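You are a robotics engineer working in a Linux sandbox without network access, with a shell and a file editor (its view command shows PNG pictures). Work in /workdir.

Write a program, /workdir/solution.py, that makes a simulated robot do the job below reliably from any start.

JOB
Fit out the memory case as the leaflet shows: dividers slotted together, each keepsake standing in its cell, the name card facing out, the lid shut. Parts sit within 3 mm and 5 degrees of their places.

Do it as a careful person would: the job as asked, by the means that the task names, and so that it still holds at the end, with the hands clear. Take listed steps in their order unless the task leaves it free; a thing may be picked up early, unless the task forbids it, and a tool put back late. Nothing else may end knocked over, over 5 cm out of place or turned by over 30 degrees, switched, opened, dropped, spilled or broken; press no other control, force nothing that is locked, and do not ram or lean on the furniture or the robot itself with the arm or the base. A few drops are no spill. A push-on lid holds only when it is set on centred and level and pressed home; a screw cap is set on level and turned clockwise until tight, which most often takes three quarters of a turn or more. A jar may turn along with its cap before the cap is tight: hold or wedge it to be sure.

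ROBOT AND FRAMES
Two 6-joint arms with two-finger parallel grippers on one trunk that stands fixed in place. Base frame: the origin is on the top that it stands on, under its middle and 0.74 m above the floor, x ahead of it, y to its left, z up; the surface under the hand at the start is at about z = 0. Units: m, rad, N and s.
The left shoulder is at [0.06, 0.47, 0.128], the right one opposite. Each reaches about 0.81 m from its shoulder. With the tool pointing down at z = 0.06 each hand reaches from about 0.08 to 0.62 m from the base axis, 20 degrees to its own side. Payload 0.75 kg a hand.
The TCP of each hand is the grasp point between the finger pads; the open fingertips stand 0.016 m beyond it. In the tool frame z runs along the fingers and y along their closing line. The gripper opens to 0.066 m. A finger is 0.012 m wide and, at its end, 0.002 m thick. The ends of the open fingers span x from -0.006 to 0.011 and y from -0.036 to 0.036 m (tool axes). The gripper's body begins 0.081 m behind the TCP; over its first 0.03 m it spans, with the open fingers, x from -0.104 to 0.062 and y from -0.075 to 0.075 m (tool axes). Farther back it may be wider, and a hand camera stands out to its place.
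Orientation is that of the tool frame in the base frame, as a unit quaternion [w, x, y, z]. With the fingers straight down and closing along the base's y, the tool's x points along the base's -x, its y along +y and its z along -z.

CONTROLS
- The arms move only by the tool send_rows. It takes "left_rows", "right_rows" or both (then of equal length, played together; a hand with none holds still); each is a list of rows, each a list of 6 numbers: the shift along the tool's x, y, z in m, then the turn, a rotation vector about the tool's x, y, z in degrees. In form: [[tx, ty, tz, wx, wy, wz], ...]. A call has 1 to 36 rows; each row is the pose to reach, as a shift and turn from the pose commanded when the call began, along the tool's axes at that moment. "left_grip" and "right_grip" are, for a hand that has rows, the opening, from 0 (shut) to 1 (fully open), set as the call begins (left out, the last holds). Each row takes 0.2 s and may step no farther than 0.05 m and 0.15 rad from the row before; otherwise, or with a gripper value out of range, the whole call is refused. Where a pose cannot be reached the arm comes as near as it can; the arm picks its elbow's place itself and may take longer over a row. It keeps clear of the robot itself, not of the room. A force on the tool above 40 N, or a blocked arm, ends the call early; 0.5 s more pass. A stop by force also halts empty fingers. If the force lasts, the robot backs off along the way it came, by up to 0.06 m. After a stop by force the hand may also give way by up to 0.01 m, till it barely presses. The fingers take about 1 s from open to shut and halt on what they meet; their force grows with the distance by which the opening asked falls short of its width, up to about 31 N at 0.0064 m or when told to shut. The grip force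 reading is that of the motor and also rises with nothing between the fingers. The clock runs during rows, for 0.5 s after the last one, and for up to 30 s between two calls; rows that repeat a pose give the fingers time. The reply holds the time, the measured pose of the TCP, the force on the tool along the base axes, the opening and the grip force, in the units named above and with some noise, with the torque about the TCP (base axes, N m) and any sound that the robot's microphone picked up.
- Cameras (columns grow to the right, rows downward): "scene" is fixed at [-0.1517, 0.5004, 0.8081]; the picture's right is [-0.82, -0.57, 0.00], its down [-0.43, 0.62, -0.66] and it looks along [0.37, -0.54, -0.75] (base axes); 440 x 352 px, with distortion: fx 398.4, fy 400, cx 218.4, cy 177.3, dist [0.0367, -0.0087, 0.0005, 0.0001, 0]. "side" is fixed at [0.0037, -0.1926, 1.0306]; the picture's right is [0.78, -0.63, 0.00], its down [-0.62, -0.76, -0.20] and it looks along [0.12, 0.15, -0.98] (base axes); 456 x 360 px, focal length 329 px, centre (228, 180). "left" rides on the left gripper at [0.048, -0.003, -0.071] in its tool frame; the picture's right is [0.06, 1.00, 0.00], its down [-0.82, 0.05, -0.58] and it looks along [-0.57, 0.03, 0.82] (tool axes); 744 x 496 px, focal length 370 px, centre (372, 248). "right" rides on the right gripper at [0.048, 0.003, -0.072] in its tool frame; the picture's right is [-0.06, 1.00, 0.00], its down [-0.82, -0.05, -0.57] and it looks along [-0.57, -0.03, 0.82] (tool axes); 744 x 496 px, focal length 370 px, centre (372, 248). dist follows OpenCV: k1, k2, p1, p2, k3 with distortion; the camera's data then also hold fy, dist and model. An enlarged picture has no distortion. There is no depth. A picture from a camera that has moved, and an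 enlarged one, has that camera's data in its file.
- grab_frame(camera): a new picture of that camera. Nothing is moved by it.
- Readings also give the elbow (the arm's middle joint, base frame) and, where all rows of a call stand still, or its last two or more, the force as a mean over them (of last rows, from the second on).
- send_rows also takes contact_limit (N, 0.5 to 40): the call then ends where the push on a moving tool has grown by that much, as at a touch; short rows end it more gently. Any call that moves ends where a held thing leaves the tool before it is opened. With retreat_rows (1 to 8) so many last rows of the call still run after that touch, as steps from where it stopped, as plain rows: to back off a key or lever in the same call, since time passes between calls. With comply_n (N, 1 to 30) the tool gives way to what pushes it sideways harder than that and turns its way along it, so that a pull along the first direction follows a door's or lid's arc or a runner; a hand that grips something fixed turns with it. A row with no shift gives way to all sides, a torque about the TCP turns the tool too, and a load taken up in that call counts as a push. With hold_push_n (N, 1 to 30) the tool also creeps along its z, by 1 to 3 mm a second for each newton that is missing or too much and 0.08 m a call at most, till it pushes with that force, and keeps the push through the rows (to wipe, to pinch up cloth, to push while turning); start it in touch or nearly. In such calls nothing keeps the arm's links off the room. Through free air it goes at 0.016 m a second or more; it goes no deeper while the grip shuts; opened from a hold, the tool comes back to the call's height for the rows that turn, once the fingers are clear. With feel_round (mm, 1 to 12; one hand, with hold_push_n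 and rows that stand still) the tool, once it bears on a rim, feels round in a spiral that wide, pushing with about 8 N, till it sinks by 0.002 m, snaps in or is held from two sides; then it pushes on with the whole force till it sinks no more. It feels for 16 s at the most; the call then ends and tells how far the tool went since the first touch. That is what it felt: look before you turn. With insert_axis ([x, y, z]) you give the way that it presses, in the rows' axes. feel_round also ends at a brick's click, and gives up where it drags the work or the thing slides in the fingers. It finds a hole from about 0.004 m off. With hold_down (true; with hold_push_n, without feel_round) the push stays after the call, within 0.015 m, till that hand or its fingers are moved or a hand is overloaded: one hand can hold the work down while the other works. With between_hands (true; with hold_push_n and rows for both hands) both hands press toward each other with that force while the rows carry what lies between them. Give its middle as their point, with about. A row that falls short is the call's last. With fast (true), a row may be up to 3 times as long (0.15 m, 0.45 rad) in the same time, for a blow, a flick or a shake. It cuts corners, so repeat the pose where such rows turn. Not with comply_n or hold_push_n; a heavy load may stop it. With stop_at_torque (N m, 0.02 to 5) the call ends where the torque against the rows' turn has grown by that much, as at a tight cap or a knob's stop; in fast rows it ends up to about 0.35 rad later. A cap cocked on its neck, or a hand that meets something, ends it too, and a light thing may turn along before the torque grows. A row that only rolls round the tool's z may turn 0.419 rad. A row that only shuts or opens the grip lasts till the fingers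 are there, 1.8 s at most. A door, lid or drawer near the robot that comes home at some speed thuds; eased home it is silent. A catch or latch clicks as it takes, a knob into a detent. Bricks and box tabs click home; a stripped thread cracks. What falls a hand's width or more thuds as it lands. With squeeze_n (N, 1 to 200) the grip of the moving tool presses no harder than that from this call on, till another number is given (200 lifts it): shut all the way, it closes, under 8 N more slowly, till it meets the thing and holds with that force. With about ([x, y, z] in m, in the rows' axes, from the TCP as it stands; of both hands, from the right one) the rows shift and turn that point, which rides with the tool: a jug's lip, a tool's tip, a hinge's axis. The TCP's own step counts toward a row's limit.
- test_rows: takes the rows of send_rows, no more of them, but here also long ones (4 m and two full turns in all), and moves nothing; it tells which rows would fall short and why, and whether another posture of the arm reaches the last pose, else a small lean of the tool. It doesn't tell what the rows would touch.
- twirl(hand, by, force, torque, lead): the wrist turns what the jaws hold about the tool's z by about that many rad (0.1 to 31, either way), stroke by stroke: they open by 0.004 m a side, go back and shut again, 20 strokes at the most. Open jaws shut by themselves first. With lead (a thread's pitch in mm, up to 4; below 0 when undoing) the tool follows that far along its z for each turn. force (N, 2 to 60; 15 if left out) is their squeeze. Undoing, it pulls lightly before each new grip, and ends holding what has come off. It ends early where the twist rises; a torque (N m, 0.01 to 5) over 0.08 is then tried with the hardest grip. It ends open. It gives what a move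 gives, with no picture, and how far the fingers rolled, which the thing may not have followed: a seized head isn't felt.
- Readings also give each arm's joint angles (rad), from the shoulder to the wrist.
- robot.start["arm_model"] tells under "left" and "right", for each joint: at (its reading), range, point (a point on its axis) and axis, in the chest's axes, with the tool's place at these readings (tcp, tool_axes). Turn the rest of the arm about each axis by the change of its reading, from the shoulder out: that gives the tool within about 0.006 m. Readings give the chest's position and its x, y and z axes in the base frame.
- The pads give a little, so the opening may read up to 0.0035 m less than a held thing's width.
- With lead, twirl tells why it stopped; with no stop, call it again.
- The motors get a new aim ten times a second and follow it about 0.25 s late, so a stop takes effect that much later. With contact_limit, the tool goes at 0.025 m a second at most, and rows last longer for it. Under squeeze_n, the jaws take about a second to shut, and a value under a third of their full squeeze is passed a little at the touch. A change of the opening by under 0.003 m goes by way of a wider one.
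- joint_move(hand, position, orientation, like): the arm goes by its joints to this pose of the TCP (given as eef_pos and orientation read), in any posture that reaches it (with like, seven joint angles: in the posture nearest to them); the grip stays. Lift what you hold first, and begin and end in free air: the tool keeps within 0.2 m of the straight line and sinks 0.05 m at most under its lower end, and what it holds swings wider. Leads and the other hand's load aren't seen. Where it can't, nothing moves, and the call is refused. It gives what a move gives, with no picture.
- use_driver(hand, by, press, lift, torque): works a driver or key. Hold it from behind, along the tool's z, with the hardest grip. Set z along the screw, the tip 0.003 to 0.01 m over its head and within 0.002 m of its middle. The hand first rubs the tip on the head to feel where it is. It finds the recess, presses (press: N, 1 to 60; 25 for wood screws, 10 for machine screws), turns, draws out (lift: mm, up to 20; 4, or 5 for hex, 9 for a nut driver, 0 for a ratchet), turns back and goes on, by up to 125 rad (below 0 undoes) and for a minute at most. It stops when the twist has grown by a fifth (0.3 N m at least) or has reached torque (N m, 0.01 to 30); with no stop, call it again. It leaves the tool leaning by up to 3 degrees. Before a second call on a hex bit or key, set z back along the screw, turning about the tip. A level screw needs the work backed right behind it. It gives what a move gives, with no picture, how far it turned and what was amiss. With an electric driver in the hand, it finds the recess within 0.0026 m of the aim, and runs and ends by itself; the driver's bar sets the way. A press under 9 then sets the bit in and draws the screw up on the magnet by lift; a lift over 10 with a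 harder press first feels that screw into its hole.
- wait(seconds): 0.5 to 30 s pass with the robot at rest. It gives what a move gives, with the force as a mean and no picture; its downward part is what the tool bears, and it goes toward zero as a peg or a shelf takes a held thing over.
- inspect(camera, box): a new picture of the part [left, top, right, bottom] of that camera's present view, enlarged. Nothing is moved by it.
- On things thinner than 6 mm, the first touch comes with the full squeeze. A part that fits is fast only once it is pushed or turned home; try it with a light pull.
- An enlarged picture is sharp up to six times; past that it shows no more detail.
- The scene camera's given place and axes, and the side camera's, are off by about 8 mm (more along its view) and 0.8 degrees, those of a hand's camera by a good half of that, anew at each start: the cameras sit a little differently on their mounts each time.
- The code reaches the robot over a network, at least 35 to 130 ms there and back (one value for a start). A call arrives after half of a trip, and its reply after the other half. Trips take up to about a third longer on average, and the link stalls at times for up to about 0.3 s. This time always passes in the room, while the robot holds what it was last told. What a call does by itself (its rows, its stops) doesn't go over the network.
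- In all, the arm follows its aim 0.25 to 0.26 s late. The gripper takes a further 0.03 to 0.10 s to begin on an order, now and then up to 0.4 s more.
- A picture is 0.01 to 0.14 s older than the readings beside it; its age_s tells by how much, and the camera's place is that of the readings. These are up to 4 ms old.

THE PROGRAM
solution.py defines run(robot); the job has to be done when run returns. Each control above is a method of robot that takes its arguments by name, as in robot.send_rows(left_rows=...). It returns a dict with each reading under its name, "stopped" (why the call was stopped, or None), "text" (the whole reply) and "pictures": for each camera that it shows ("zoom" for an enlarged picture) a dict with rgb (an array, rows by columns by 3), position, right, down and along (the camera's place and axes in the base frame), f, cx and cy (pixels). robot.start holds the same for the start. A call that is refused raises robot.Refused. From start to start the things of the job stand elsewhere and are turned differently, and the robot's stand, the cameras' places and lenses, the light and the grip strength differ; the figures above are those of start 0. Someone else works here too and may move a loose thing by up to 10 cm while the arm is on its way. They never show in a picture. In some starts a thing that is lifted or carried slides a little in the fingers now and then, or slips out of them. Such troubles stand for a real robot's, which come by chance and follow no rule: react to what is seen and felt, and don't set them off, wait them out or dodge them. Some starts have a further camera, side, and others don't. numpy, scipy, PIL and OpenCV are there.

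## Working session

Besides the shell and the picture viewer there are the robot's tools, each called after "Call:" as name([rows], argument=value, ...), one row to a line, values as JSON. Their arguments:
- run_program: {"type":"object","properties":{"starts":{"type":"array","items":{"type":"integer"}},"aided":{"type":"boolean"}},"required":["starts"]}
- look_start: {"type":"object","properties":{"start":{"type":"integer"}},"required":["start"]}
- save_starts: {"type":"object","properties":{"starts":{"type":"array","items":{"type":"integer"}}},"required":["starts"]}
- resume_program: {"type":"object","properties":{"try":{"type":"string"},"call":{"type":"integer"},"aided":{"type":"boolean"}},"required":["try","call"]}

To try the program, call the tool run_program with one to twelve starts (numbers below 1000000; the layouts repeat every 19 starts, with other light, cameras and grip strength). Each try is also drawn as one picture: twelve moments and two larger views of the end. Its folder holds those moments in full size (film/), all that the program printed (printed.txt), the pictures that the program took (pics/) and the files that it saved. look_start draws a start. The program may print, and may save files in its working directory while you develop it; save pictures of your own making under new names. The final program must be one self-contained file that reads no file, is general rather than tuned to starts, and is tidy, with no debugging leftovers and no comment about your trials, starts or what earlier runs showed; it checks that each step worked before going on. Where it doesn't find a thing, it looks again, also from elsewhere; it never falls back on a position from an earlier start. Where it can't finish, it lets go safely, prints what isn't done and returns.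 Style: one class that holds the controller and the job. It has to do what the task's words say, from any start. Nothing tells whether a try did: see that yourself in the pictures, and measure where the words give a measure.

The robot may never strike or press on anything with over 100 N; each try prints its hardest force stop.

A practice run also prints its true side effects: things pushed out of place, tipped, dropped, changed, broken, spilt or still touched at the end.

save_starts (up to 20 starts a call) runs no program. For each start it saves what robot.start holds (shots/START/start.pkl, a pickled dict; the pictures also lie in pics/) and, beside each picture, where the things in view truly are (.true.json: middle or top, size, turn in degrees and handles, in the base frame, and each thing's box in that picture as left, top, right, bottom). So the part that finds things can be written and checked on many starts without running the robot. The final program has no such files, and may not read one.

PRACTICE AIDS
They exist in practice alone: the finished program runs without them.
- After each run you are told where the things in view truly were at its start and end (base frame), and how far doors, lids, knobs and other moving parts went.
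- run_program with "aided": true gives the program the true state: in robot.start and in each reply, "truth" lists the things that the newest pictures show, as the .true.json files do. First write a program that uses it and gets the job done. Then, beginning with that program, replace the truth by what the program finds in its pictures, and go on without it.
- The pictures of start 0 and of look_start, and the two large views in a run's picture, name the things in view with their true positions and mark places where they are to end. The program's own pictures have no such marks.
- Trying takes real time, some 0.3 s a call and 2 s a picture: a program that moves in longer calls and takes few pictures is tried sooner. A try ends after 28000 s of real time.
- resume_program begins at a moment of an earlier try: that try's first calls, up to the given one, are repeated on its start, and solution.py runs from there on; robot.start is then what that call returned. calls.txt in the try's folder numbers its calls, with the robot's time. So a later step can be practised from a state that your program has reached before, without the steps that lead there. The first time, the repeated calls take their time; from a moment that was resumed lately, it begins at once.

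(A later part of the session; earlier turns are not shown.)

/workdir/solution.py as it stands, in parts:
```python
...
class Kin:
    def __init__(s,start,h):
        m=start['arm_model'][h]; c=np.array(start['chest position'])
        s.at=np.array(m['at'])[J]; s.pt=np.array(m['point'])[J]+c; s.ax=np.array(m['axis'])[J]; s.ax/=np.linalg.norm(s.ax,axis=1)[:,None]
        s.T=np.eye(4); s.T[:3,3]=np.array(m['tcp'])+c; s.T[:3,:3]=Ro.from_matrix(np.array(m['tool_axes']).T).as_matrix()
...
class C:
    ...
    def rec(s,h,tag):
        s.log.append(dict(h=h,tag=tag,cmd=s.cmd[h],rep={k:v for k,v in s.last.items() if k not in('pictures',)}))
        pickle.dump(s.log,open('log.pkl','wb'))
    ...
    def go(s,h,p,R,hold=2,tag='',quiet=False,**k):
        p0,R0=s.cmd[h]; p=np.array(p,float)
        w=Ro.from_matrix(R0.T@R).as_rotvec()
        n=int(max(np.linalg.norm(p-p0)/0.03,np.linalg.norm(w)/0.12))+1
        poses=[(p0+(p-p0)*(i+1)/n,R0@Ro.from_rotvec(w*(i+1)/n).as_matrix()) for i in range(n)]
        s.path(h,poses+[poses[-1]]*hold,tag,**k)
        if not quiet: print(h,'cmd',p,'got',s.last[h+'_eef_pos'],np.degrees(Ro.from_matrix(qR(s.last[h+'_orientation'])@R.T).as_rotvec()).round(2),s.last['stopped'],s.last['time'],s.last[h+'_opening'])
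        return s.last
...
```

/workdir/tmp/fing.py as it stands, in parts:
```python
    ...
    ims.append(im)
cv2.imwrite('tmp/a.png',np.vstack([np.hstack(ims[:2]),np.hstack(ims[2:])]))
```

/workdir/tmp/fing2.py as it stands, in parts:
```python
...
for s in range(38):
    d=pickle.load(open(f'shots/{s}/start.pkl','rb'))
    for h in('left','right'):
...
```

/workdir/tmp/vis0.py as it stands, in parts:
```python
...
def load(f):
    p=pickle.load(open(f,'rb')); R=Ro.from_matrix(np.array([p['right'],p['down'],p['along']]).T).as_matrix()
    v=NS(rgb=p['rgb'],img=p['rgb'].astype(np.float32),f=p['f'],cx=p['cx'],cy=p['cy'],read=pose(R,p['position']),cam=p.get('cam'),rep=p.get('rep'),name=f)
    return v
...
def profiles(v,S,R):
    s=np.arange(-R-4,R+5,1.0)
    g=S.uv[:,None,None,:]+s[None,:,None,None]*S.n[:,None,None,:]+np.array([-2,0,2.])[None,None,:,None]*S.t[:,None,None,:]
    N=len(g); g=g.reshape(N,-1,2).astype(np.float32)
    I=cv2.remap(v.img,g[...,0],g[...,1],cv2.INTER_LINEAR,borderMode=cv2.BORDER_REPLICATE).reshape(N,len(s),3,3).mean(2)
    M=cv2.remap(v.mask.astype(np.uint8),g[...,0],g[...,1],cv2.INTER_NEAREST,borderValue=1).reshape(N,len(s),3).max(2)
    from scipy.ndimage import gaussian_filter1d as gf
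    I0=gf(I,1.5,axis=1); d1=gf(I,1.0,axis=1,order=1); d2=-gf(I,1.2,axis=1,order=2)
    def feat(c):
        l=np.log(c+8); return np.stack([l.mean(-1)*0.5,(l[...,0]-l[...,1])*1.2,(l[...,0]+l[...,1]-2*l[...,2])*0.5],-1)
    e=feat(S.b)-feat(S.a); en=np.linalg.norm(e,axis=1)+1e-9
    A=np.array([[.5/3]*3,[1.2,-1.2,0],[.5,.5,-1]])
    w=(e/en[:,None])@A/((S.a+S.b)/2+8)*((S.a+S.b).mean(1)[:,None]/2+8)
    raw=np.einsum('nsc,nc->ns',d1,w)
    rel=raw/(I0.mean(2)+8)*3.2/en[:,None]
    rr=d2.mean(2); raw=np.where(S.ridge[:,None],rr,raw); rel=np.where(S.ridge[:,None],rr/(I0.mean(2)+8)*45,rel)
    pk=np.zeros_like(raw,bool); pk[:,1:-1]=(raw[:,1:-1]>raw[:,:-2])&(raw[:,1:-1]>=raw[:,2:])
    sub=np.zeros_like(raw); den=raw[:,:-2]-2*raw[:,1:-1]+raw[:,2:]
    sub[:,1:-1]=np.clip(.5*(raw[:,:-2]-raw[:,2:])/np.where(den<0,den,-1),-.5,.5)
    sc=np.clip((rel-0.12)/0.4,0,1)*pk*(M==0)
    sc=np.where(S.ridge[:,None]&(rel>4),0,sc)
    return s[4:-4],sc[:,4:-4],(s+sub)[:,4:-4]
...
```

```bash
mkdir -p /workdir/src && cd /workdir && cat > src/10_head.py <<'E'
"""Fit out the memory case: dividers, keepsakes, name card and lid, in the leaflet's order.

Every picture is matched against a model of the board and its parts. That gives the true
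pose of each hand (the motors' readings are off by millimetres) and of each part. While one
hand sets a tight part in, the other watches it. Poses are 4 x 4 matrices in the base frame;
a small change of a pose is a 6-vector: a shift of its origin and a turn about that origin.
"""
from types import SimpleNamespace as NS

import cv2
import numpy as np
from scipy.linalg import block_diag
from scipy.ndimage import gaussian_filter1d
from scipy.spatial.transform import Rotation

MM = 0.001
DEG = np.pi / 180
HANDS = ("left", "right")
OTHER = {"left": "right", "right": "left"}


class Trouble(Exception):
    """A step did not work out."""


# ---------------------------------------------------------------- poses

def pose(p=(0, 0, 0), R=np.eye(3)):
    T = np.eye(4)
    T[:3, :3], T[:3, 3] = R, p
    return T


def inv(T):
    return pose(-T[:3, :3].T @ T[:3, 3], T[:3, :3].T)


def apply(T, P):
    return np.asarray(P) @ T[:3, :3].T + T[:3, 3]


def rot(w):
    return cv2.Rodrigues(np.array(w, float))[0]


def turn(w):
    return pose(R=rot(w))


def at(x, y, z, yaw=0):
    """A level pose, from millimetres and degrees."""
    return pose(np.array([x, y, z]) * MM, rot([0, 0, yaw * DEG]))


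def nudge(T, d, about=None):
    c = T[:3, 3] if about is None else about
    R = rot(d[3:])
    return pose(c + R @ (T[:3, 3] - c) + d[:3], R @ T[:3, :3])


def raised(T, dz):
    return pose((0, 0, dz)) @ T


def delta(A, B):
    """The change that takes pose B to pose A."""
    return np.r_[A[:3, 3] - B[:3, 3], Rotation.from_matrix(A[:3, :3] @ B[:3, :3].T).as_rotvec()]


def lever(r):
    """Carries a change of pose over to the point that lies r from its origin."""
    A = np.eye(6)
    A[:3, 3:] = np.cross(r, np.eye(3))
    return A


def spread(shift, angle):
    """A covariance of a pose, from millimetres and degrees."""
    return np.diag(np.r_[np.ones(3) * shift * MM, np.ones(3) * angle * DEG] ** 2)


def heading(T):
    return np.arctan2(T[1, 0], T[0, 0])


def tool(p, yaw, pitch=0, roll=0):
    """Fingers down, the camera looking towards yaw; pitch swings the fingers that way (degrees)."""
    R = Rotation.from_euler("ZYX", [yaw, -pitch, roll], degrees=True).as_matrix()
    return pose(p, R @ np.diag([-1.0, 1, -1]))


E
cat > src/20_models.py <<'E'
# ---------------------------------------------------------------- models, in millimetres

TABLE, MAT, WALNUT, LINING = (190, 186, 182), (72, 112, 72), (105, 74, 58), (190, 182, 160)
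BEECH, PLY, TEAL, PAPER, BRASS = (165, 135, 100), (195, 165, 120), (88, 155, 158), (185, 165, 130), (190, 140, 45)
MAT_X, MAT_Y, MAT_Z = (-114.8, 184.3), (-374.5, 384.6), 6.0
FLOOR_Z, RIM_Z = 11.3, 49.8
SIGNS = (-1, 1)


def shape(boxes, lines=()):
    """Boxes (colour, x, y, z ranges) and pale ruled lines, with points along all their edges."""
    lo = np.array([[min(r) for r in b[1:]] for b in boxes]) * MM
    hi = np.array([[max(r) for r in b[1:]] for b in boxes]) * MM
    edges = [(np.array(a) * MM, np.array(b) * MM, np.zeros((2, 3))) for a, b in lines]
    for corners in np.stack([lo, hi], 1)[(hi - lo).max(1) < 1]:
        for k, i, j in ((0, 1, 2), (1, 2, 0), (2, 0, 1)):
            for u, v in ((0, 0), (0, 1), (1, 0), (1, 1)):
                a = corners[0].copy()
                a[i], a[j] = corners[u, i], corners[v, j]
                b = a.copy()
                b[k] = corners[1, k]
                edges.append((a, b, np.eye(3)[[i, j]] * [[2 * u - 1], [2 * v - 1]]))
    count = [max(int(np.linalg.norm(b - a) / MM), 3) for a, b, _ in edges]
    edge = np.repeat(np.arange(len(edges)), count)
    step = np.array([(b - a) / n for (a, b, _), n in zip(edges, count)])[edge]
    points = np.array([e[0] for e in edges])[edge] + step * np.concatenate([np.arange(n) + 0.5 for n in count])[:, None]
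    return NS(lo=lo, hi=hi, colour=np.array([b[0] for b in boxes], float), points=points, step=step,
              edge=edge, faces=np.array([e[2] for e in edges])[edge], ruled=edge < len(lines))


def board_shape():
    """The mat with its stops and stands. The origin is on the table, under the case's middle."""
    boxes = [(TABLE, (-2000, 2000), (-2000, 2000), (-10, 0)), (MAT, MAT_X, MAT_Y, (0, MAT_Z))]
    for s in SIGNS:
        for t in SIGNS:
            boxes += [(BEECH, (t * 85, t * 90), (s * 87, s * 120), (6, 13.7)),
                      (BEECH, (t * 57, t * 90), (s * 115, s * 120), (6, 13.7))]
        boxes += [(BEECH, (x + s * 2.6, x + s * 7.5), (y - 10, y + 10), (6, 17.7))
                  for x in (-80, -33) for y in (190.1, 330.1, -175, -285)]
        boxes += [(BEECH, (20 + s * 1.6, 20 + s * 6.5), (-205, -185), (6, 17.7))]
    lines = [((x, -368, 6), (x, 378, 6)) for x in -107.16 + 25.4 * np.arange(12)]
    lines += [((-108, y, 6), (178, y, 6)) for y in -364.35 + 25.4 * np.arange(30)]
    return shape(boxes, lines)


def case_shape():
    boxes = [(LINING, (-76.1, 76.1), (-106.1, 106.1), (6, FLOOR_Z)),
             (BRASS, (-89.3, -83.9), (-26.5, 26.5), (10.3, 11.2)), (BRASS, (-89.3, -87.5), (-26.5, 26.5), (10.3, 14.8))]
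    for s in SIGNS:
        boxes += [(WALNUT, (s * 76.1, s * 83.9), (-114, 114), (6, RIM_Z)),
                  (WALNUT, (-83.9, 83.9), (s * 106.1, s * 114), (6, RIM_Z)),
                  (BRASS, (-89.3, -83.9), (s * 26.5, s * 29.1), (10.3, 31.9)),
                  (BRASS, (-89.3, -87.5), (s * 21.4, s * 26.5), (10.3, 31.9))]
        boxes += [(WALNUT, (x + t * 2.7, x + t * 6.4), (s * 101.2, s * 106.1), (FLOOR_Z, 36.6))
                  for x in (-26, 26) for t in SIGNS]
    return shape(boxes)


def divider_shape(colour, half, slot, side):
    """A strip along y, about its middle, with two slots in its upper (side 1) or lower half."""
    spans = (-half, -slot - 2.4), (-slot + 2.4, slot - 2.4), (slot + 2.4, half)
    return shape([(colour, (-2, 2), (-half, half), (-15 * side, 0))]
                 + [(colour, (-2, 2), y, (-15, 15)) for y in spans])


def lid_shape():
    """The lid's frame. The origin is in the middle of its underside."""
    return shape([(WALNUT, (s * 68, s * 84), (-114, 114), (5, 13.2)) for s in SIGNS]
                 + [(WALNUT, (-84, 84), (s * 98, s * 114), (5, 13.2)) for s in SIGNS])


# Flat parts: their shape, where they wait on the board and where they belong in the case.
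LONG, SHORT = divider_shape(PLY, 105.3, 36, 1), divider_shape(TEAL, 75.3, 26, -1)
CARD = shape([(PAPER, (-1, 1), (-25, 25), (-16, 16))])
PARTS = {
    "far long divider": (LONG, at(-33, 260.1, 21), at(26, 0, FLOOR_Z + 15)),
    "near long divider": (LONG, at(-80, 260.1, 21), at(-26, 0, FLOOR_Z + 15)),
    "left short divider": (SHORT, at(-33, -230, 21), at(0, 36, FLOOR_Z + 15, 90)),
    "right short divider": (SHORT, at(-80, -230, 21), at(0, -36, FLOOR_Z + 15, 90)),
    "name card": (CARD, at(20, -195, 22), at(-85.7, 0, FLOOR_Z + 16)),
}

# A finger's outline as its camera sees it (tool frame, y outwards from the pad), and the camera's mount.
FINGER = np.array([[-18.63, 4.62, -33.88], [-0.81, -0.39, 14.96], [6.36, -0.33, 15.06],
                   [8.72, 1.09, 16.11], [14.78, 14.1, -13.88]]) * MM
MOUNT = {"left": pose((0.04745, -0.00266, -0.07186), rot([-0.45964, -0.49012, 1.54772])),
         "right": pose((0.04744, 0.00277, -0.07101), rot([-0.48880, -0.51926, 1.64100]))}
FULL_OPEN = 0.066


E
python3 - <<'E'
import pickle,cv2,numpy as np
from scipy.spatial.transform import Rotation as R
for h,X in pickle.load(open('/workdir/tmp/Xn.pkl','rb')).items(): print(h,R.from_matrix(X[:3,:3]).as_rotvec().round(5))
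E
```

```text
left [-0.48989 -0.46196  1.45888]
right [-0.46912 -0.49831  1.57474]
```

```bash
cd /workdir && sed -i 's/-0.45964, -0.49012, 1.54772/-0.48989, -0.46196, 1.45888/; s/-0.48880, -0.51926, 1.64100/-0.46912, -0.49831, 1.57474/' src/20_models.py && cat > src/30_arms.py <<'E'
class MemoryCaseJob:
    """The controller and the job."""

    def __init__(self, robot):
        self.robot = robot
        self.now = robot.start
        self.random = np.random.default_rng(0)
        self.arms = {hand: self.make_arm(hand) for hand in HANDS}
        self.bodies = {}

    # ------------------------------------------------------------ kinematics

    def make_arm(self, hand):
        start, joints = self.robot.start, [0, 1, 3, 4, 5, 6]
        model, chest = start["arm_model"][hand], np.array(start["chest position"])
        axis = np.array(model["axis"])[joints]
        tcp = pose(model["tcp"] + chest, Rotation.from_matrix(np.transpose(model["tool_axes"])).as_matrix())
        return NS(zero=np.array(model["at"])[joints], range=np.array(model["range"])[joints], joints=joints,
                  point=np.array(model["point"])[joints] + chest, axis=axis / np.linalg.norm(axis, axis=1)[:, None],
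                  tcp=tcp, aim=tcp, grip=1.0, fixes=[], gain=None, held=None, mount=MOUNT[hand],
                  given_mount=inv(tcp) @ self.make_view(hand, start["pictures"][hand]).given)

    def forward(self, hand, q):
        """The tool's pose at joint angles q, and its Jacobian."""
        arm, R, p = self.arms[hand], np.eye(3), np.zeros(3)
        axes, points = np.zeros((6, 3)), np.zeros((6, 3))
        for i in range(6):
            axes[i], points[i] = R @ arm.axis[i], R @ arm.point[i] + p
            R = R @ rot(arm.axis[i] * (q[i] - arm.zero[i]))
            p = points[i] - R @ arm.point[i]
        T = pose(p, R) @ arm.tcp
        return T, np.vstack([np.cross(axes, T[:3, 3] - points).T, axes.T])

    def inverse(self, hand, T, q=None):
        """Joint angles that give the pose T, or None."""
        arm = self.arms[hand]
        if q is None:
            a, b = (P[:2, 3] - arm.point[0, :2] for P in (T, arm.tcp))
            swing = np.angle(complex(*a) / complex(*b))
            q = [arm.zero[0] + arm.axis[0, 2] * swing, 0.3, 1.3, 0, 1.55, 0]
        q = np.array(q, float)
        for _ in range(25):
            reached, J = self.forward(hand, q)
            error = delta(T, reached)
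            if np.abs(error).max() < 1e-5:
                q[5] = np.angle(np.exp(1j * q[5]))
                return q
            step = np.linalg.solve(J.T @ J + 1e-5 * np.eye(6), J.T @ error)
            q += step * min(1, 0.6 / np.abs(step[:5]).max())
        return None

    def posture(self, hand, goal):
        """Joint angles for a true pose, if they leave room for corrections; else None."""
        arm = self.arms[hand]
        q = self.inverse(hand, goal)
        if q is not None:
            q = self.inverse(hand, nudge(goal, -self.misreading(hand, q)[0]), q)
        margin = np.array([0.1, 0.04, 0.22, 1.5, 0.06, 0.1])
        if q is None or (q < arm.range[:, 0] + margin).any() or (q > arm.range[:, 1] - margin).any() or q[4] < 0.2:
            return None
        return q

    def reading(self, hand):
        """The tool's pose and the joint angles as the motors read them."""
        w, x, y, z = self.now[hand + "_orientation"]
        T = pose(self.now[hand + "_eef_pos"], Rotation.from_quat([x, y, z, w]).as_matrix())
        q = np.array(self.now[hand + "_joint angles"])[self.arms[hand].joints]
        reached, J = self.forward(hand, q)
        A = J / np.repeat([0.1 * MM, 0.0006], 3)[:, None]
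        b = delta(T, reached) / np.repeat([0.1 * MM, 0.0006], 3)
        q = q + np.linalg.solve(A.T @ A + np.eye(6) / 0.0006 ** 2, A.T @ b)
        return self.forward(hand, q)[0], q

    # ------------------------------------------------------------ true pose against read pose

    @staticmethod
    def kinship(A, B):
        """Prior covariance of the reading's error between two lists of postures."""
        apart = (((np.array([a.q for a in A])[:, None] - [b.q for b in B]) * [0.6, 1, 1, 1, 1, 0.15]) ** 2).sum(2)
        joint = (np.array([15, 30, 30, 20, 30, 20]) ** 2
                 + np.array([3, 12, 12, 6, 10, 3]) ** 2 * np.exp(-apart / 2 / 1.0 ** 2)[..., None]
                 + np.array([0.7, 1, 1, 1.5, 1.5, 1.5]) ** 2 * np.exp(-np.sqrt(apart) / 0.15)[..., None]) * 1e-6
        K = np.einsum("aik,abk,bjk->aibj", [a.J for a in A], joint, [b.J for b in B], optimize=True)
        K += np.einsum("aik,kl,bjl->aibj", [a.base for a in A], spread(10, 0.7), [b.base for b in B], optimize=True)
        return K.reshape(6 * len(A), 6 * len(B))

    def station(self, hand, q):
        T, J = self.forward(hand, q)
        return NS(q=q, J=J, base=lever(T[:3, 3] - self.arms[hand].point[0]))

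    def misreading(self, hand, q, doubt=False):
        """The change from the read to the true pose at q (a Gaussian process over the camera's fixes)."""
        arm, here = self.arms[hand], [self.station(hand, q)]
        if not arm.fixes:
            return np.zeros(6), self.kinship(here, here)
        K = self.kinship(here, arm.fixes)
        return K @ arm.weights, self.kinship(here, here) - K @ arm.gain @ K.T + spread(0.1, 0.03) if doubt else None

    def learn(self, hand, q, error, covariance):
        arm, fix = self.arms[hand], self.station(hand, q)
        fix.error, fix.covariance = error, covariance + spread(0.1, 0.03)
        arm.fixes = [f for f in arm.fixes if np.abs(f.q - q).max() > 0.01][-90:] + [fix]
        arm.gain = np.linalg.inv(self.kinship(arm.fixes, arm.fixes) + block_diag(*[f.covariance for f in arm.fixes]))
        arm.weights = arm.gain @ np.concatenate([f.error for f in arm.fixes])

    def where(self, hand):
        """The tool's true pose."""
        T, q = self.reading(hand)
        return nudge(T, self.misreading(hand, q)[0])

    def to_read(self, hand, goal):
        """What the motors read when the tool truly is at goal."""
        T, q = goal, None
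        for _ in range(2):
            q = self.inverse(hand, T, q)
            if q is None:
                raise Trouble(f"the {hand} hand cannot reach there")
            T = nudge(goal, -self.misreading(hand, q)[0])
        return T

    # ------------------------------------------------------------ motion

    def play(self, paths, **options):
        """Runs {hand: read poses}, one pose a row. False if the call ended early."""
        length = max(map(len, paths.values()))
        paths = {hand: list(path) + [path[-1]] * (length - len(path)) for hand, path in paths.items()}
        for first in range(0, length, 36):
            rows = {}
            for hand, path in paths.items():
                steps = [delta(inv(self.arms[hand].aim) @ T, np.eye(4)) for T in path[first:first + 36]]
                rows[hand + "_rows"] = [np.r_[d[:3], d[3:] / DEG].tolist() for d in steps]
            self.now = self.robot.send_rows(**rows, **options)
            early = bool(self.now["stopped"]) or "out of reach" in self.now["text"]
            for hand, path in paths.items():
                arm = self.arms[hand]
                arm.aim = self.reading(hand)[0] if early else path[first:first + 36][-1]
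                if arm.held:
                    self.bodies[arm.held].T = self.where(hand) @ self.bodies[arm.held].grasp
            if early:
                return False
        return True

    def route(self, hand, goals, speed):
        """Rows along straight lines through true poses, easing in and out; speed is in m a row."""
        poses = [self.arms[hand].aim] + [self.to_read(hand, goal) for goal in goals]
        joints = [self.reading(hand)[1]] + [self.inverse(hand, T) for T in poses[1:]]
        if any(q is None for q in joints):
            raise Trouble(f"the {hand} hand cannot reach there")
        rows = []
        for a, b, qa, qb in zip(poses, poses[1:], joints, joints[1:]):
            count = max(np.linalg.norm(b[:3, 3] - a[:3, 3]) / speed, np.abs(qb - qa)[[0, 5]].sum() / 0.3)
            while True:
                count = int(count) + 1
                share = np.arange(1, count + 1) / count
                share -= 0.3 * np.sin(2 * np.pi * share) / (2 * np.pi)
                leg = [pose(a[:3, 3] + s * (b[:3, 3] - a[:3, 3]), self.forward(hand, qa + s * (qb - qa))[0][:3, :3])
                       for s in share[:-1]] + [b]
                steps = np.array([delta(v, u) for u, v in zip([a] + leg, leg)])
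                if np.linalg.norm(steps[:, :3], axis=1).max() < 0.048 and np.linalg.norm(steps[:, 3:], axis=1).max() < 0.145:
                    break
            rows += leg
        return rows

    def move(self, hand, *goals, speed=0.036, **options):
        return self.play({hand: self.route(hand, goals, speed)}, **options)

    def set_grip(self, hand, width, **options):
        arm = self.arms[hand]
        arm.grip = float(np.clip(width / FULL_OPEN, 0, 1))
        self.play({hand: [arm.aim]}, **{hand + "_grip": arm.grip}, **options)
        return self.now[hand + "_opening"]

E
cat > src/40_vision.py <<'E'
    # ------------------------------------------------------------ pictures

    @staticmethod
    def make_view(camera, picture):
        rgb, f, cx, cy = picture["rgb"], picture["f"], picture["cx"], picture["cy"]
        if "dist" in picture:
            given = np.array([[f, 0, cx - 0.5], [0, picture["fy"], cy - 0.5], [0, 0, 1]])
            plain = np.array([[f, 0, cx - 0.5], [0, f, cy - 0.5], [0, 0, 1]])
            rgb = cv2.undistort(rgb, given, np.array(picture["dist"]), None, plain)
        axes = Rotation.from_matrix(np.transpose([picture["right"], picture["down"], picture["along"]]))
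        T = pose(picture["position"], axes.as_matrix())
        return NS(camera=camera, rgb=rgb.astype(np.float32), f=f, centre=np.array([cx - 0.5, cy - 0.5]),
                  size=np.array(rgb.shape[1::-1]), given=T, T=T, hidden=np.zeros(rgb.shape[:2], np.uint8))

    @staticmethod
    def project(view, P, T=None):
        """Pixels and depths of points."""
        C = apply(inv(view.T if T is None else T), P)
        return view.centre + view.f * C[..., :2] / np.maximum(C[..., 2:], 1e-3), C[..., 2]

    @staticmethod
    def rays(view, uv):
        return np.concatenate([(uv - view.centre) / view.f, np.ones(uv.shape[:-1] + (1,))], -1) @ view.T[:3, :3].T

    @staticmethod
    def read_at(image, uv, outside=0):
        """The picture's values at pixels uv, whose shape is (n, m, 2)."""
        return cv2.remap(image, uv.astype(np.float32), None, cv2.INTER_LINEAR, borderValue=(outside,) * 3)

    def calibrate(self, hand, view):
        """Finds how the camera sits on the hand, from the edges of the open fingers."""
        P, along, side = [], [], []
        for s in SIGNS:
            corner = (FINGER + [0, FULL_OPEN / 2, 0]) * [1, s, 1]
            for a, b, count in ((0, 1, 30), (1, 2, 8), (3, 4, 25)):
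                P.append(corner[a] + np.linspace(0.12, 0.88, count)[:, None] * (corner[b] - corner[a]))
                along += [corner[b] - corner[a]] * count
                side += [s] * count
        P, along, side = np.vstack(P), np.array(along), np.array(side)
        grey, d, prior = cv2.GaussianBlur(view.rgb.mean(2), (0, 0), 0.7), np.zeros(6), np.linalg.inv(spread(3.5, 0.4))
        for reach in (45, 35, 25, 10, 4, 3):
            uv = self.project(view, P, nudge(MOUNT[hand], d))[0]
            tangent = self.project(view, P + along * MM, nudge(MOUNT[hand], d))[0] - uv
            normal = tangent[:, ::-1] * [1, -1] * (side / np.linalg.norm(tangent, axis=1))[:, None]
            offsets = np.arange(-reach - 4, reach + 5.0)
            line = self.read_at(grey, uv[:, None] + offsets[:, None] * normal[:, None])
            slope = gaussian_filter1d(line, 1, order=1)
            step = (slope / (gaussian_filter1d(line, 1.5) + 8) * (np.roll(line, 4, 1) < 80))[:, 4:-4]
            best, row = step.argmax(1), np.arange(len(P))
            edge = uv + (offsets + self.peak_shift(slope))[row, best + 4][:, None] * normal
            seen = (step[row, best] > 0.1) & (uv > 5).all(1) & (uv < view.size - 5).all(1)

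            def misfit(change):
                return ((self.project(view, P, nudge(MOUNT[hand], change))[0] - edge) * normal).sum(1)[seen]
            for _ in range(6):
                r = misfit(d)
                J = np.stack([(misfit(d + e * 1e-5) - r) / 1e-5 for e in np.eye(6)], 1)
                scale = max(2 * np.median(np.abs(r)), 0.5)
                weighted = J.T * 0.3 / (scale ** 2 + r ** 2)
                d = d - np.linalg.solve(weighted @ J + prior, weighted @ r + prior @ d)
        self.arms[hand].mount = nudge(MOUNT[hand], d)
        return (np.abs(misfit(d)) < 0.6).sum() > 0.75 * len(P)

    @staticmethod
    def peak_shift(curve):
        """For each sample of each row, how far off the top of the parabola through its neighbours is."""
        before, after = np.roll(curve, 1, 1), np.roll(curve, -1, 1)
        return np.clip(0.5 * (before - after) / np.minimum(before - 2 * curve + after, -1e-6), -0.5, 0.5)

    def snap(self, camera, points=None):
        """A picture with its expected pose; enlarged round the given points, if any."""
        arm = self.arms[camera]
        if points is None:
            picture = self.robot.grab_frame(camera=camera)["pictures"][camera]
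        else:
            whole = self.make_view(camera, self.robot.start["pictures"][camera])
            uv = self.project(whole, points, self.where(camera) @ arm.mount)[0]
            half = whole.size / 2 * np.clip(((np.ptp(uv, axis=0) + 30) / whole.size).max(), 0.3, 0.95)
            middle = np.clip((uv.min(0) + uv.max(0)) / 2, half, whole.size - half)
            box = np.r_[middle - half, middle + half].round().astype(int).tolist()
            picture = self.robot.inspect(camera=camera, box=box)["pictures"]["zoom"]
        return self.hand_view(camera, picture)

    def hand_view(self, hand, picture):
        arm, view = self.arms[hand], self.make_view(hand, picture)
        view.read = view.given @ inv(arm.given_mount)
        view.q = self.inverse(hand, view.read, self.reading(hand)[1])
        error, view.doubt = self.misreading(hand, view.q, doubt=True)
        view.pivot = nudge(view.read, error)[:3, 3]
        view.T = nudge(view.read, error) @ arm.mount
        outline = np.vstack([FINGER[0] + 0.5 * (FINGER[0] - FINGER[1]), FINGER,
                             [[0.0165, 0.05, -0.016], [0.02, 0.09, -0.03], [-0.01, 0.09, -0.05]]])
        for s in SIGNS:
            uv = self.project(view, (outline + [0, self.now[hand + "_opening"] / 2, 0]) * [1, s, 1], arm.mount)[0]
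            cv2.fillPoly(view.hidden, [uv.round().astype(np.int32)], 1)
        view.hidden = cv2.dilate(view.hidden | self.robot_pixels(view), np.ones((9, 9), np.uint8))
        return view

    @staticmethod
    def robot_pixels(view):
        """Large dark grey patches: the arms."""
        smooth = cv2.GaussianBlur(view.rgb, (0, 0), 1.2)
        top = smooth.max(2)
        dark = ((top < 75) & (top - smooth.min(2) < 7 + 0.12 * top)).astype(np.uint8)
        _, label, stats, _ = cv2.connectedComponentsWithStats(cv2.morphologyEx(dark, cv2.MORPH_OPEN, np.ones((7, 7))))
        return ((stats[:, 4] > 8000)[label] & (label > 0)).astype(np.uint8)

    # ------------------------------------------------------------ matching the model's edges

    def cast(self, origin, rays):
        """For each ray: the distance to the first body, that body's number, and its colour there."""
        depth, owner, colour = np.full(len(rays), np.inf), np.full(len(rays), -1), np.zeros((len(rays), 3))
        for number, body in enumerate(self.bodies.values()):
            o, D, s = apply(inv(body.T), origin), rays @ body.T[:3, :3], body.shape
            slowness = 1 / np.where(np.abs(D) < 1e-9, 1e-9, D)
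            a, b = (s.lo.min(0) - o) * slowness, (s.hi.max(0) - o) * slowness
            near = np.flatnonzero(np.minimum(a, b).max(1) < np.maximum(a, b).min(1))
            a, b = (slowness[near].T[:, :, None] * (side - o).T[:, None, :] for side in (s.lo, s.hi))
            enter = np.minimum(a, b)
            first = enter.max(0)
            first[(first > np.maximum(a, b).min(0)) | (first < 0)] = np.inf
            box, row = first.argmin(1), np.arange(len(near))
            won = first[row, box] < depth[near]
            upward = np.abs(body.T[2, :3])[enter[:, row, box].argmax(0)]
            depth[near[won]], owner[near[won]] = first[row, box][won], number
            colour[near[won]] = (s.colour[box] * (0.5 + 0.5 * upward)[:, None])[won]
        return depth, owner, colour

    def edge_samples(self, view, names, spacing, ruled=True):
        """Points on the bodies' edges that the view should show clearly, with the colours on both sides."""
        parts = []
        for number, (name, body) in enumerate(self.bodies.items()):
            if name not in names:
                continue
            s, P = body.shape, apply(body.T, body.shape.points)
            uv, depth = self.project(view, P)
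            facing = np.einsum("nij,nj->ni", s.faces, apply(inv(body.T), view.T[:3, 3]) - s.points).max(1) >= 0
            k = np.flatnonzero(facing & (depth > 0.02) & (uv > 4).all(1) & (uv < view.size - 5).all(1) & (ruled | ~s.ruled))
            tangent = self.project(view, P[k] + s.step[k] @ body.T[:3, :3].T)[0] - uv[k]
            length = np.linalg.norm(tangent, axis=1) + 1e-9
            pick = np.diff(np.floor(np.cumsum(length / spacing / (1 + s.ruled[k]))), prepend=0) > 0
            k = k[pick]
            parts.append(dict(P=P[k], uv=uv[k], depth=depth[k], tangent=(tangent / length[:, None])[pick], ruled=s.ruled[k],
                              edge=s.edge[k] + 10000 * number, body=np.full(len(k), name, object)))
        S = {key: np.concatenate([part[key] for part in parts]) for key in parts[0]}
        S["normal"] = S["tangent"][:, ::-1] * [-1, 1]

        def beside(offset):
            return self.cast(view.T[:3, 3], self.rays(view, S["uv"] + offset * S["normal"]))

        def keep(mask):
            S.update({key: value[mask] for key, value in S.items()})
        keep(view.hidden[tuple(S["uv"].round().astype(int).T[::-1])] == 0)
        (near_a, _, S["a"]), (near_b, _, S["b"]) = beside(-0.05), beside(0.05)
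        ahead = np.minimum(near_a, near_b) - S["depth"]
        keep((ahead > -0.4 * MM) & (ahead < 2 * MM) & ((np.abs(S["a"] - S["b"]).max(1) < 12) == S["ruled"]))
        keep(np.all([np.abs(beside(offset)[2] - S[side]).max(1) < 12
                     for side, offset in (("a", -1.3), ("a", -2.8), ("b", 1.3), ("b", 2.8))], 0))
        return NS(**S)

    def edge_evidence(self, view, S, reach):
        """Across each sample: how well each pixel looks like the expected edge, and its exact offset."""
        offsets = np.arange(-reach - 4, reach + 5.0)
        uv = S.uv[:, None] + offsets[:, None] * S.normal[:, None]
        line = sum(self.read_at(view.rgb, uv + t * S.tangent[:, None]) for t in (-2, 0, 2)) / 3
        level = gaussian_filter1d(line.mean(2), 1.5) + 8
        mix = np.array([[1 / 6, 1 / 6, 1 / 6], [1.2, -1.2, 0], [0.5, 0.5, -1]])
        contrast = np.log((S.b + 8) / (S.a + 8)) @ mix.T
        size, mean = np.linalg.norm(contrast, axis=1)[:, None] + 1e-9, (S.a + S.b) / 2 + 8
        signal = np.einsum("nsc,nc->ns", line, contrast / size @ mix / mean * mean.mean(1)[:, None])
        ruled = S.ruled[:, None]
        curve = np.where(ruled, -gaussian_filter1d(line.mean(2), 1.2, order=2), gaussian_filter1d(signal, 1, order=1))
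        strength = curve / level * np.where(ruled, 45, 3.2 / size)
        peak = (curve > np.roll(curve, 1, 1)) & (curve >= np.roll(curve, -1, 1)) & ~(ruled & (strength > 4))
        score = np.clip((strength - 0.12) / 0.4, 0, 1) * peak * (self.read_at(view.hidden, uv, 1) == 0)
        return score[:, 4:-4], (offsets + self.peak_shift(curve))[:, 4:-4]

    def edge_jacobian(self, view, S, names):
        """Pixels across each edge for each change of the camera ("camera") and of the named bodies."""
        slant = -((S.uv - view.centre) * S.normal).sum(1) / view.f
        pull = np.c_[S.normal, slant] * (view.f / S.depth)[:, None] @ view.T[:3, :3].T
        blocks = []
        for name in names:
            pivot, moves = (view.pivot, -np.ones(len(pull))) if name == "camera" else (self.bodies[name].T[:3, 3], S.body == name)
            blocks.append(np.c_[pull, np.cross(S.P - pivot, pull)] * moves[:, None])
        return np.hstack(blocks)

    def shift(self, view, name, d):
        if name == "camera":
            view.T, view.pivot = nudge(view.T, d, view.pivot), view.pivot + d[:3]
        else:
            self.bodies[name].T = nudge(self.bodies[name].T, d)

    def search(self, view, name, names, doubt):
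        """Moves the camera or one body, within its doubt, to where most edges of the named bodies match."""
        total = np.zeros(6)
        for _ in range(3):
            S = self.edge_samples(view, names, 12, ruled=False)
            if len(S.P) < 8:
                break
            J = self.edge_jacobian(view, S, [name])
            reach = int(min(3 * np.sqrt(np.percentile(((J @ doubt) * J).sum(1), 80)), 80))
            if reach < 4:
                break
            score, offsets = self.edge_evidence(view, S, reach + 2)[0], np.arange(-reach - 2, reach + 3)
            mean, root, precision = np.zeros(6), np.linalg.cholesky(doubt), np.linalg.inv(doubt)
            for width in np.geomspace(max(reach / 6, 2), max(reach / 25, 1.2), 7):
                field = np.stack([(score * np.exp(-0.5 * ((offsets - o) / width) ** 2)).max(1) for o in offsets], 1)
                field[:, [0, -1]] = 0
                X = mean + self.random.standard_normal((1500, 6)) @ root.T
                index = np.clip((X @ J.T).round().astype(int) + reach + 2, 0, len(offsets) - 1)
                value = field[np.arange(len(J)), index].sum(1) - 0.5 * ((X @ precision) * X).sum(1)
                elite = X[np.argsort(-value)[:60]]
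                mean, root = elite.mean(0), np.linalg.cholesky(1.5 * np.cov(elite.T) + 1e-5 * doubt)
            self.shift(view, name, mean)
            total, doubt = total + mean, doubt * 0.06
        return total

    def match(self, view, doubts, names):
        """Fits the poses named in doubts to the edges of the named bodies.

        Returns for each fitted pose its change and covariance, and for each body the share and
        number of its edge samples that were found.
        """
        steady = [name for name in names if name not in doubts or name == "case"]
        total = np.concatenate([self.search(view, name, steady if name == "camera" else [name], doubt)
                                for name, doubt in doubts.items()])
        prior = np.linalg.inv(block_diag(*doubts.values()))
        posterior, support = np.linalg.inv(prior), {name: (0, 0) for name in names}
        for width in (2.5, 1.5, 1.0):
            S = self.edge_samples(view, names, 6)
            if len(S.P) < 8:
                break
            J, d, row = self.edge_jacobian(view, S, doubts), np.zeros(len(total)), np.arange(len(S.P))
            score, offset = self.edge_evidence(view, S, 7)
            _, group, count = np.unique(S.edge, return_inverse=True, return_counts=True)
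            variance = 0.3 ** 2 + count[group] * (0.15 ** 2 + (0.1 * MM * view.f / S.depth) ** 2)
            for _ in range(6):
                fits = score / (1 + ((offset - (J @ d)[:, None]) / width) ** 2) ** 2
                best = fits.argmax(1)
                weighted = J.T * fits[row, best] / variance
                posterior = np.linalg.inv(weighted @ J + prior)
                d = posterior @ (weighted @ offset[row, best] - prior @ total)
            for i, name in enumerate(doubts):
                self.shift(view, name, d[6 * i:6 * i + 6])
            total += d
            S.found = (score[row, best] > 0.15) & (np.abs(offset[row, best] - J @ d) < 1.3)
            for name in names:
                own = (S.body == name) & ~S.ruled
                support[name] = (S.found[own].sum() / max(own.sum(), 1), S.found[own].sum())
            view.samples = S
        return {name: (total[6 * i:6 * i + 6], posterior[6 * i:6 * i + 6, 6 * i:6 * i + 6])
                for i, name in enumerate(doubts)}, support

    def locate(self, view, loose=None):
        """Finds the true pose of a view and, with it, of the case and the loose bodies {name: doubt}.

        What it shows about the arm is learnt. Returns the support of each body, or None if the
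        picture did not match.
        """
        case, loose = self.bodies["case"], loose or {}
        names = [name for name, body in self.bodies.items() if body.sure or name in loose]
        before = {name: body.T for name, body in self.bodies.items()}, view.T, view.pivot
        for slack in (1, 4, 16):
            doubt = view.doubt * 2 * slack + spread(0.4, 0.1) * slack ** 2
            fitted, support = self.match(view, {"camera": doubt, "case": case.doubt, **loose}, names)
            shares, counts = np.array([support[name] for name in names if name not in loose]).T
            if counts.sum() > 30 and counts.sum() > 0.55 * (counts / np.maximum(shares, 0.01)).sum():
                break
            view.T, view.pivot = before[1:]
            for name, T in before[0].items():
                self.bodies[name].T = T
        else:
            return None
        case.doubt = fitted["case"][1] + self.case_play() * 0.01
        for name in loose:
            self.bodies[name].doubt = fitted[name][1]
        if view.camera in HANDS:
            change, posterior = fitted["camera"]
            covariance = np.linalg.inv(np.linalg.inv(posterior) - 0.98 * np.linalg.inv(doubt))
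            error = delta(view.T @ inv(self.arms[view.camera].mount), view.read)
            self.learn(view.camera, view.q, error + covariance @ np.linalg.solve(doubt, 0.98 * change), covariance)
        return support

    @staticmethod
    def case_play():
        """The case lies flat, with a little play between its stops."""
        return np.diag([0.8 * MM, 0.8 * MM, 0.02 * MM, 1e-4, 1e-4, 0.4 * DEG]) ** 2

    def look(self, hand, loose=None, points=None):
        view = self.snap(hand, points)
        view.support = self.locate(view, loose)
        return view

    def add_body(self, name, form, T, sure=True, doubt=None):
        self.bodies[name] = NS(shape=form, T=T, sure=sure, doubt=doubt, grasp=None)

    # ------------------------------------------------------------ finding the board

    def top_down(self, view, xs, ys, z):
        """The view laid onto the level plane at z: colours and validity, indexed [x, y]."""
        uv, depth = self.project(view, np.stack(np.broadcast_arrays(xs[:, None], ys, z), -1))
        return self.read_at(view.rgb, uv), (self.read_at(view.hidden, uv, 1) == 0) & (depth > 0.02)

    def find_board(self, views):
        """The rough pose of the board: where its outline best covers the green in the views."""
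        cell = 5 * MM
        xs, ys = np.arange(-0.4, 1.0, cell), np.arange(-0.9, 0.9, cell)
        votes = np.zeros((len(xs), len(ys)), np.float32)
        for view in views:
            colour, valid = self.top_down(view, xs, ys, MAT_Z * MM)
            r, g, b = np.log(colour + 5).transpose(2, 0, 1)
            votes += valid * np.where((g - r > 0.15) & (g - b > 0.12), 1, -0.6 * (colour.max(2) > 110))
        u, v = np.meshgrid(*[np.arange(-90, 91) * cell / MM] * 2, indexing="ij")
        best = None
        for yaw in range(-180, 180, 2):
            x, y = u * np.cos(yaw * DEG) + v * np.sin(yaw * DEG), v * np.cos(yaw * DEG) - u * np.sin(yaw * DEG)
            out = np.max([MAT_X[0] - x, x - MAT_X[1], MAT_Y[0] - y, y - MAT_Y[1]], 0)
            outline = np.where((out > 0) | ((np.abs(x) < 90) & (np.abs(y) < 120)), -1.0 * (out < 40), 1)
            score = cv2.filter2D(votes, -1, outline.astype(np.float32), borderType=cv2.BORDER_CONSTANT)
            i, j = np.unravel_index(score.argmax(), score.shape)
            if best is None or score[i, j] > best[0]:
                best = score[i, j], at(xs[i] / MM, ys[j] / MM, 0, yaw)
        return best[1]

E
cat > src/90_tail.py <<'E'

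def run(robot):
    MemoryCaseJob(robot).run()
E
cat > build.py <<'E'
import glob,sys
src=''.join(open(f).read() for f in sorted(glob.glob('/workdir/src/[0-9]*.py')))
open('/workdir/tmp/job.py','w').write(src)
for extra in sys.argv[1:]: src+='\n\n'+open(extra).read()
open('/workdir/solution.py','w').write(src)
E
cat > tmp/dbg.py <<'E'
import sys; sys.path.insert(0,'/workdir/tmp')
from job import *
import pickle,json,glob,time
np.set_printoptions(precision=3,suppress=True,linewidth=200)
def draw(v,S=None,z=1,gain=1.0):
    im=np.clip(v.rgb[...,::-1]*gain,0,255).astype(np.uint8)
    cs,_=cv2.findContours(v.hidden,cv2.RETR_LIST,cv2.CHAIN_APPROX_NONE); im=im.copy(); cv2.drawContours(im,cs,-1,(255,0,255),1)
    im=cv2.resize(im,None,fx=z,fy=z,interpolation=cv2.INTER_CUBIC)
    S=getattr(v,'samples',None) if S is None else S
    if S is not None:
        for p,t,ok in zip(S.uv,S.tangent,S.found):
            cv2.line(im,tuple((((p-t*1.2)+.5)*z*16-8).astype(int)),tuple((((p+t*1.2)+.5)*z*16-8).astype(int)),(0,255,0) if ok else (0,0,255),1,cv2.LINE_AA,4)
    return np.ascontiguousarray(im[::-1,::-1]) if v.camera in HANDS else im
def sheet(ims,out,cols=3,scale=1.0):
    ims=[cv2.resize(i,None,fx=scale,fy=scale,interpolation=cv2.INTER_AREA) for i in ims]
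    H=max(i.shape[0] for i in ims); W=max(i.shape[1] for i in ims); M=np.zeros((H*((len(ims)+cols-1)//cols),W*cols,3),np.uint8)
    for k,i in enumerate(ims): M[k//cols*H:k//cols*H+i.shape[0],k%cols*W:k%cols*W+i.shape[1]]=i
    cv2.imwrite(out,M)
def truth(s):
    T={}
    for f in sorted(glob.glob(f'/workdir/shots/{s}/pics/*.true.json')):
        for t in json.load(open(f))['things']: T[(t['name'],tuple(t['centre']))]=t
    return list(T.values())
def mm(d): d=np.asarray(d); return np.r_[d[:3]*1000,d[3:]/DEG].round(2)
E
python3 build.py; cat > tmp/t1.py <<'E'
from dbg import *
for s in range(0,38):
    st=pickle.load(open(f'shots/{s}/start.pkl','rb')); t0=time.time()
    j=MemoryCaseJob(NS(start=st))
    ok=[j.calibrate(h,j.make_view(h,st['pictures'][h])) for h in HANDS]
    V=[j.hand_view(c,p) if c in HANDS else j.make_view(c,p) for c,p in st['pictures'].items()]
    t1=time.time(); B=j.find_board(V); t2=time.time()
    c=[t for t in truth(s) if 'card' in t['name']][0]['centre']; tb=np.array(c)-[.02,-.195,0]
    j.add_body('board',board_shape(),B); j.add_body('case',case_shape(),B,doubt=j.case_play())
    for n,(f,a,b) in PARTS.items(): j.add_body(n,f,B@a)
    out=[]
    for v in V:
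        if v.camera in HANDS:
            sup=j.locate(v); out.append(None if sup is None else (round(sup['board'][0],2),int(sup['board'][1]),round(sup['case'][0],2),int(sup['case'][1]),mm(j.arms[v.camera].fixes[-1].error).round().astype(int).tolist()))
    print(s,ok,((B[:3,3]-tb)[:2]*1000).round(),round(heading(B)/DEG),str(out).replace('np.float64',''),round(t1-t0,1),round(t2-t1,1),round(time.time()-t2,1))
    if s==0: sheet([draw(v) for v in V if v.camera in HANDS],'tmp/a.png',2)
E
python3 tmp/t1.py
```

```text
0 [np.True_, np.True_] [-5. -5.] 2 [((0.97), 90, (1.0), 223, [-3, -1, 0, 2, 0, 3]), ((0.23), 21, (0.81), 148, [-12, -8, 5, 2, -1, 1])] 0.2 1.5 0.9
1 [np.True_, np.True_] [ -5. -10.] 0 [((0.9), 98, (0.9), 124, [-4, -12, -1, -1, 0, 3]), ((0.83), 86, (0.88), 215, [-6, -14, 0, -1, -1, 1])] 0.2 1.5 0.8
2 [np.False_, np.True_] [ -5. -10.] 0 [((0.96), 118, (0.95), 173, [-7, -5, 0, 1, -2, 3]), ((0.47), 47, (0.99), 227, [-6, -9, 2, -1, 1, 2])] 0.2 1.5 0.9
3 [np.False_, np.True_] [0. 5.] 0 [((0.96), 124, (0.98), 234, [0, 7, -2, 0, -1, 2]), ((0.51), 39, (0.97), 266, [-4, -6, -1, -2, -4, 0])] 0.2 1.8 1.1
4 [np.True_, np.True_] [ 0. -5.] 0 [((0.87), 85, (0.97), 204, [3, -8, -1, -1, 0, -2]), ((0.53), 49, (0.68), 129, [4, -5, 3, 4, 0, -3])] 0.2 1.5 0.9
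5 [np.True_, np.True_] [0. 5.] 0 [((0.99), 74, (1.0), 7, [0, 3, 0, -1, 0, -2]), ((0.95), 40, (0.0), 0, [13, 6, -7, -1, 5, 0])] 0.2 1.5 0.5
6 [np.True_, np.True_] [5. 5.] -2 [((0.92), 86, (1.0), 175, [5, 0, -1, -5, -2, 0]), ((0.96), 55, (0.96), 318, [4, -2, 1, -1, -2, -4])] 0.2 1.5 1.0
7 [np.True_, np.True_] [-5.  0.] 2 [((0.86), 86, (0.0), 0, [6, 6, -1, 1, 0, -1]), ((0.85), 94, (0.81), 220, [-6, 9, 4, -1, 2, 4])] 0.2 1.6 0.8
8 [np.True_, np.True_] [0. 5.] 0 [((0.99), 95, (1.0), 219, [-3, 10, -1, 1, -1, 1]), ((0.84), 92, (0.81), 174, [2, 3, -2, 1, -2, -1])] 0.2 1.6 0.8
9 [np.True_, np.True_] [ 0. -5.] 0 [((0.99), 87, (0.86), 189, [1, -10, 0, -1, 2, 2]), ((0.82), 82, (0.83), 189, [-2, -4, 0, -2, 2, 0])] 0.2 1.6 0.9
10 [np.True_, np.True_] [-5.  5.] 0 [((0.87), 123, (0.81), 97, [-2, 1, 0, -2, 0, 2]), ((0.94), 80, (0.98), 244, [-2, 5, 0, 2, -2, -2])] 0.2 1.5 0.8
11 [np.True_, np.True_] [  0. -10.] 2 [((0.92), 100, (0.98), 125, [8, -13, 1, 1, 4, 0]), ((0.74), 125, (0.97), 250, [-3, -10, 1, -1, 1, 3])] 0.2 1.6 1.0
12 [np.True_, np.True_] [-5. -5.] 2 [((0.92), 114, (0.77), 95, [3, -3, 0, 1, 1, -1]), ((1.0), 115, (0.8), 205, [-8, -7, 0, 0, -2, -1])] 0.2 1.8 0.9
13 [np.True_, np.True_] [ 5. 10.] -2 [((0.89), 91, (0.75), 100, [-1, 5, 0, -1, 0, 2]), ((0.84), 49, (0.84), 199, [5, 6, 3, -3, 2, 0])] 0.2 1.4 0.7
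14 [np.True_, np.True_] [0. 0.] 0 [((0.95), 116, (0.97), 238, [-3, 4, 2, 3, 1, -2]), ((0.65), 62, (0.67), 123, [2, -4, 3, 3, -1, -1])] 0.2 1.5 0.9
15 [np.True_, np.True_] [-10. -15.] 2 [((0.94), 95, (0.99), 208, [-6, -8, 0, 1, -3, 1]), ((0.97), 136, (0.84), 148, [-12, -16, -1, 2, -4, 0])] 0.2 1.7 0.8
16 [np.True_, np.True_] [ 0. -5.] 0 [((0.91), 75, (1.0), 140, [4, -8, 1, -3, -1, -3]), ((1.0), 78, (0.0), 0, [1, -6, -1, -2, 2, 3])] 0.2 1.4 0.5
17 [np.True_, np.True_] [-5.  0.] 2 [((0.93), 83, (0.85), 177, [0, 2, 0, 0, 0, 3]), ((0.24), 22, (0.76), 171, [-10, 5, -7, -4, 2, 6])] 0.2 1.6 0.8
18 [np.True_, np.True_] [-10.  -5.] 0 [((0.96), 129, (0.92), 158, [-11, 0, -1, 1, -2, 2]), ((0.91), 129, (0.38), 6, [-4, 6, 4, 2, -1, 0])] 0.2 1.5 0.7
19 [np.True_, np.True_] [10.  0.] 0 [((0.99), 87, (0.71), 99, [8, 2, 0, 2, 0, 1]), ((0.51), 51, (0.71), 131, [10, -5, 4, 2, -1, -1])] 0.2 1.6 0.8
20 [np.True_, np.True_] [ 0. -5.] 0 [((0.89), 98, (0.88), 117, [2, -7, -1, -1, 0, 3]), ((0.53), 63, (0.88), 199, [-2, -13, 4, 0, -1, 1])] 0.2 1.5 0.6
21 [np.True_, np.True_] [-5. -5.] -2 [((0.93), 114, (0.96), 198, [-13, 1, 0, 1, -2, 1]), ((0.82), 159, (0.94), 250, [-2, -2, 2, -1, 1, 0])] 0.2 1.5 1.2
22 [np.True_, np.True_] [-5.  0.] 0 [((0.89), 95, (0.99), 135, [-5, 1, -1, -1, -1, 2]), ((0.8), 90, (0.9), 285, [-10, -13, -1, -3, -3, 0])] 0.2 1.1 0.8
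23 [np.True_, np.True_] [0. 0.] 2 [((0.84), 106, (0.81), 94, [10, 1, -1, -1, 0, 0]), ((0.67), 56, (0.75), 158, [1, 7, -2, 3, 0, -1])] 0.1 1.3 0.7
24 [np.True_, np.True_] [10. -5.] 0 [((0.91), 75, (1.0), 36, [11, -7, -1, -1, 0, -2]), ((1.0), 42, (0.0), 0, [35, 16, -11, -3, 6, 0])] 0.1 1.1 0.3
25 [np.True_, np.True_] [ 0. -5.] 0 [((0.92), 110, (0.82), 31, [4, -9, -2, -5, -1, 2]), ((0.94), 83, (0.9), 207, [-1, -10, 0, -1, -3, -2])] 0.1 1.0 0.5
26 [np.True_, np.True_] [-5.  0.] 0 [((0.88), 122, (0.74), 99, [-5, 1, 0, 1, 0, -3]), ((0.68), 65, (0.81), 199, [-6, 1, 7, 0, 2, 2])] 0.1 1.6 0.7
27 [np.True_, np.True_] [-5. -5.] 2 [((0.91), 80, (0.99), 230, [-3, 2, -1, 2, -1, 3]), ((0.77), 54, (0.87), 194, [-6, -4, -3, 1, -2, 1])] 0.2 1.4 0.9
28 [np.True_, np.True_] [10.  0.] 2 [((0.98), 82, (0.91), 207, [16, -4, 0, -1, 2, 4]), ((0.78), 47, (0.8), 171, [3, 3, 0, -2, 2, 3])] 0.1 1.6 0.8
29 [np.True_, np.True_] [0. 0.] 2 [((0.84), 76, (0.97), 187, [8, -2, -1, -2, -1, 4]), ((0.94), 67, (0.77), 139, [-2, 3, -1, 2, -2, 0])] 0.2 1.5 0.6
30 [np.True_, np.True_] [ 0. -5.] 0 [((0.96), 109, (0.97), 92, [-2, -9, 0, 2, 4, -3]), ((0.75), 125, (0.95), 236, [0, -4, 1, -1, 1, 1])] 0.1 1.1 0.9
31 [np.True_, np.True_] [-5. -5.] 2 [((0.91), 117, (0.98), 128, [2, -3, 0, 1, 1, -1]), ((0.96), 123, (0.82), 183, [-8, -7, 0, 0, -2, -1])] 0.1 1.1 0.6
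32 [np.True_, np.True_] [10.  0.] -2 [((0.95), 101, (0.81), 104, [2, -4, -1, -1, 0, 2]), ((0.82), 68, (0.82), 191, [11, -4, 3, -3, 2, 0])] 0.1 1.2 0.8
33 [np.True_, np.True_] [ -5. -20.] 2 [((0.97), 127, (0.68), 93, [-1, -12, 1, 3, 0, 0]), ((0.51), 48, (0.69), 122, [-8, -22, 4, 3, -1, 1])] 0.1 1.3 0.7
34 [np.True_, np.True_] [0. 0.] 0 [((0.96), 114, (0.99), 207, [-1, 5, 1, 1, -2, -1]), ((0.95), 91, (0.85), 172, [3, -4, -1, 2, -4, -2])] 0.1 1.3 0.9
35 [np.True_, np.True_] [-5.  5.] 0 [((0.97), 115, (1.0), 29, [-6, 3, 1, -3, 0, -3]), ((0.64), 47, (0.95), 329, [-1, 14, 0, 1, 2, 2])] 0.2 1.2 0.7
36 [np.True_, np.True_] [-10. -10.] 2 [((0.93), 85, (0.91), 184, [-4, -9, 0, 0, 0, 3]), ((0.98), 55, (0.75), 145, [-17, -8, 1, -2, 2, 6])] 0.2 1.5 0.8
37 [np.True_, np.True_] [  0. -15.] 0 [((0.94), 128, (0.87), 138, [-1, -10, 0, 1, -2, 2]), ((0.85), 122, (0.0), 0, [3, 8, 0, 0, -2, 0])] 0.2 1.7 0.7
```

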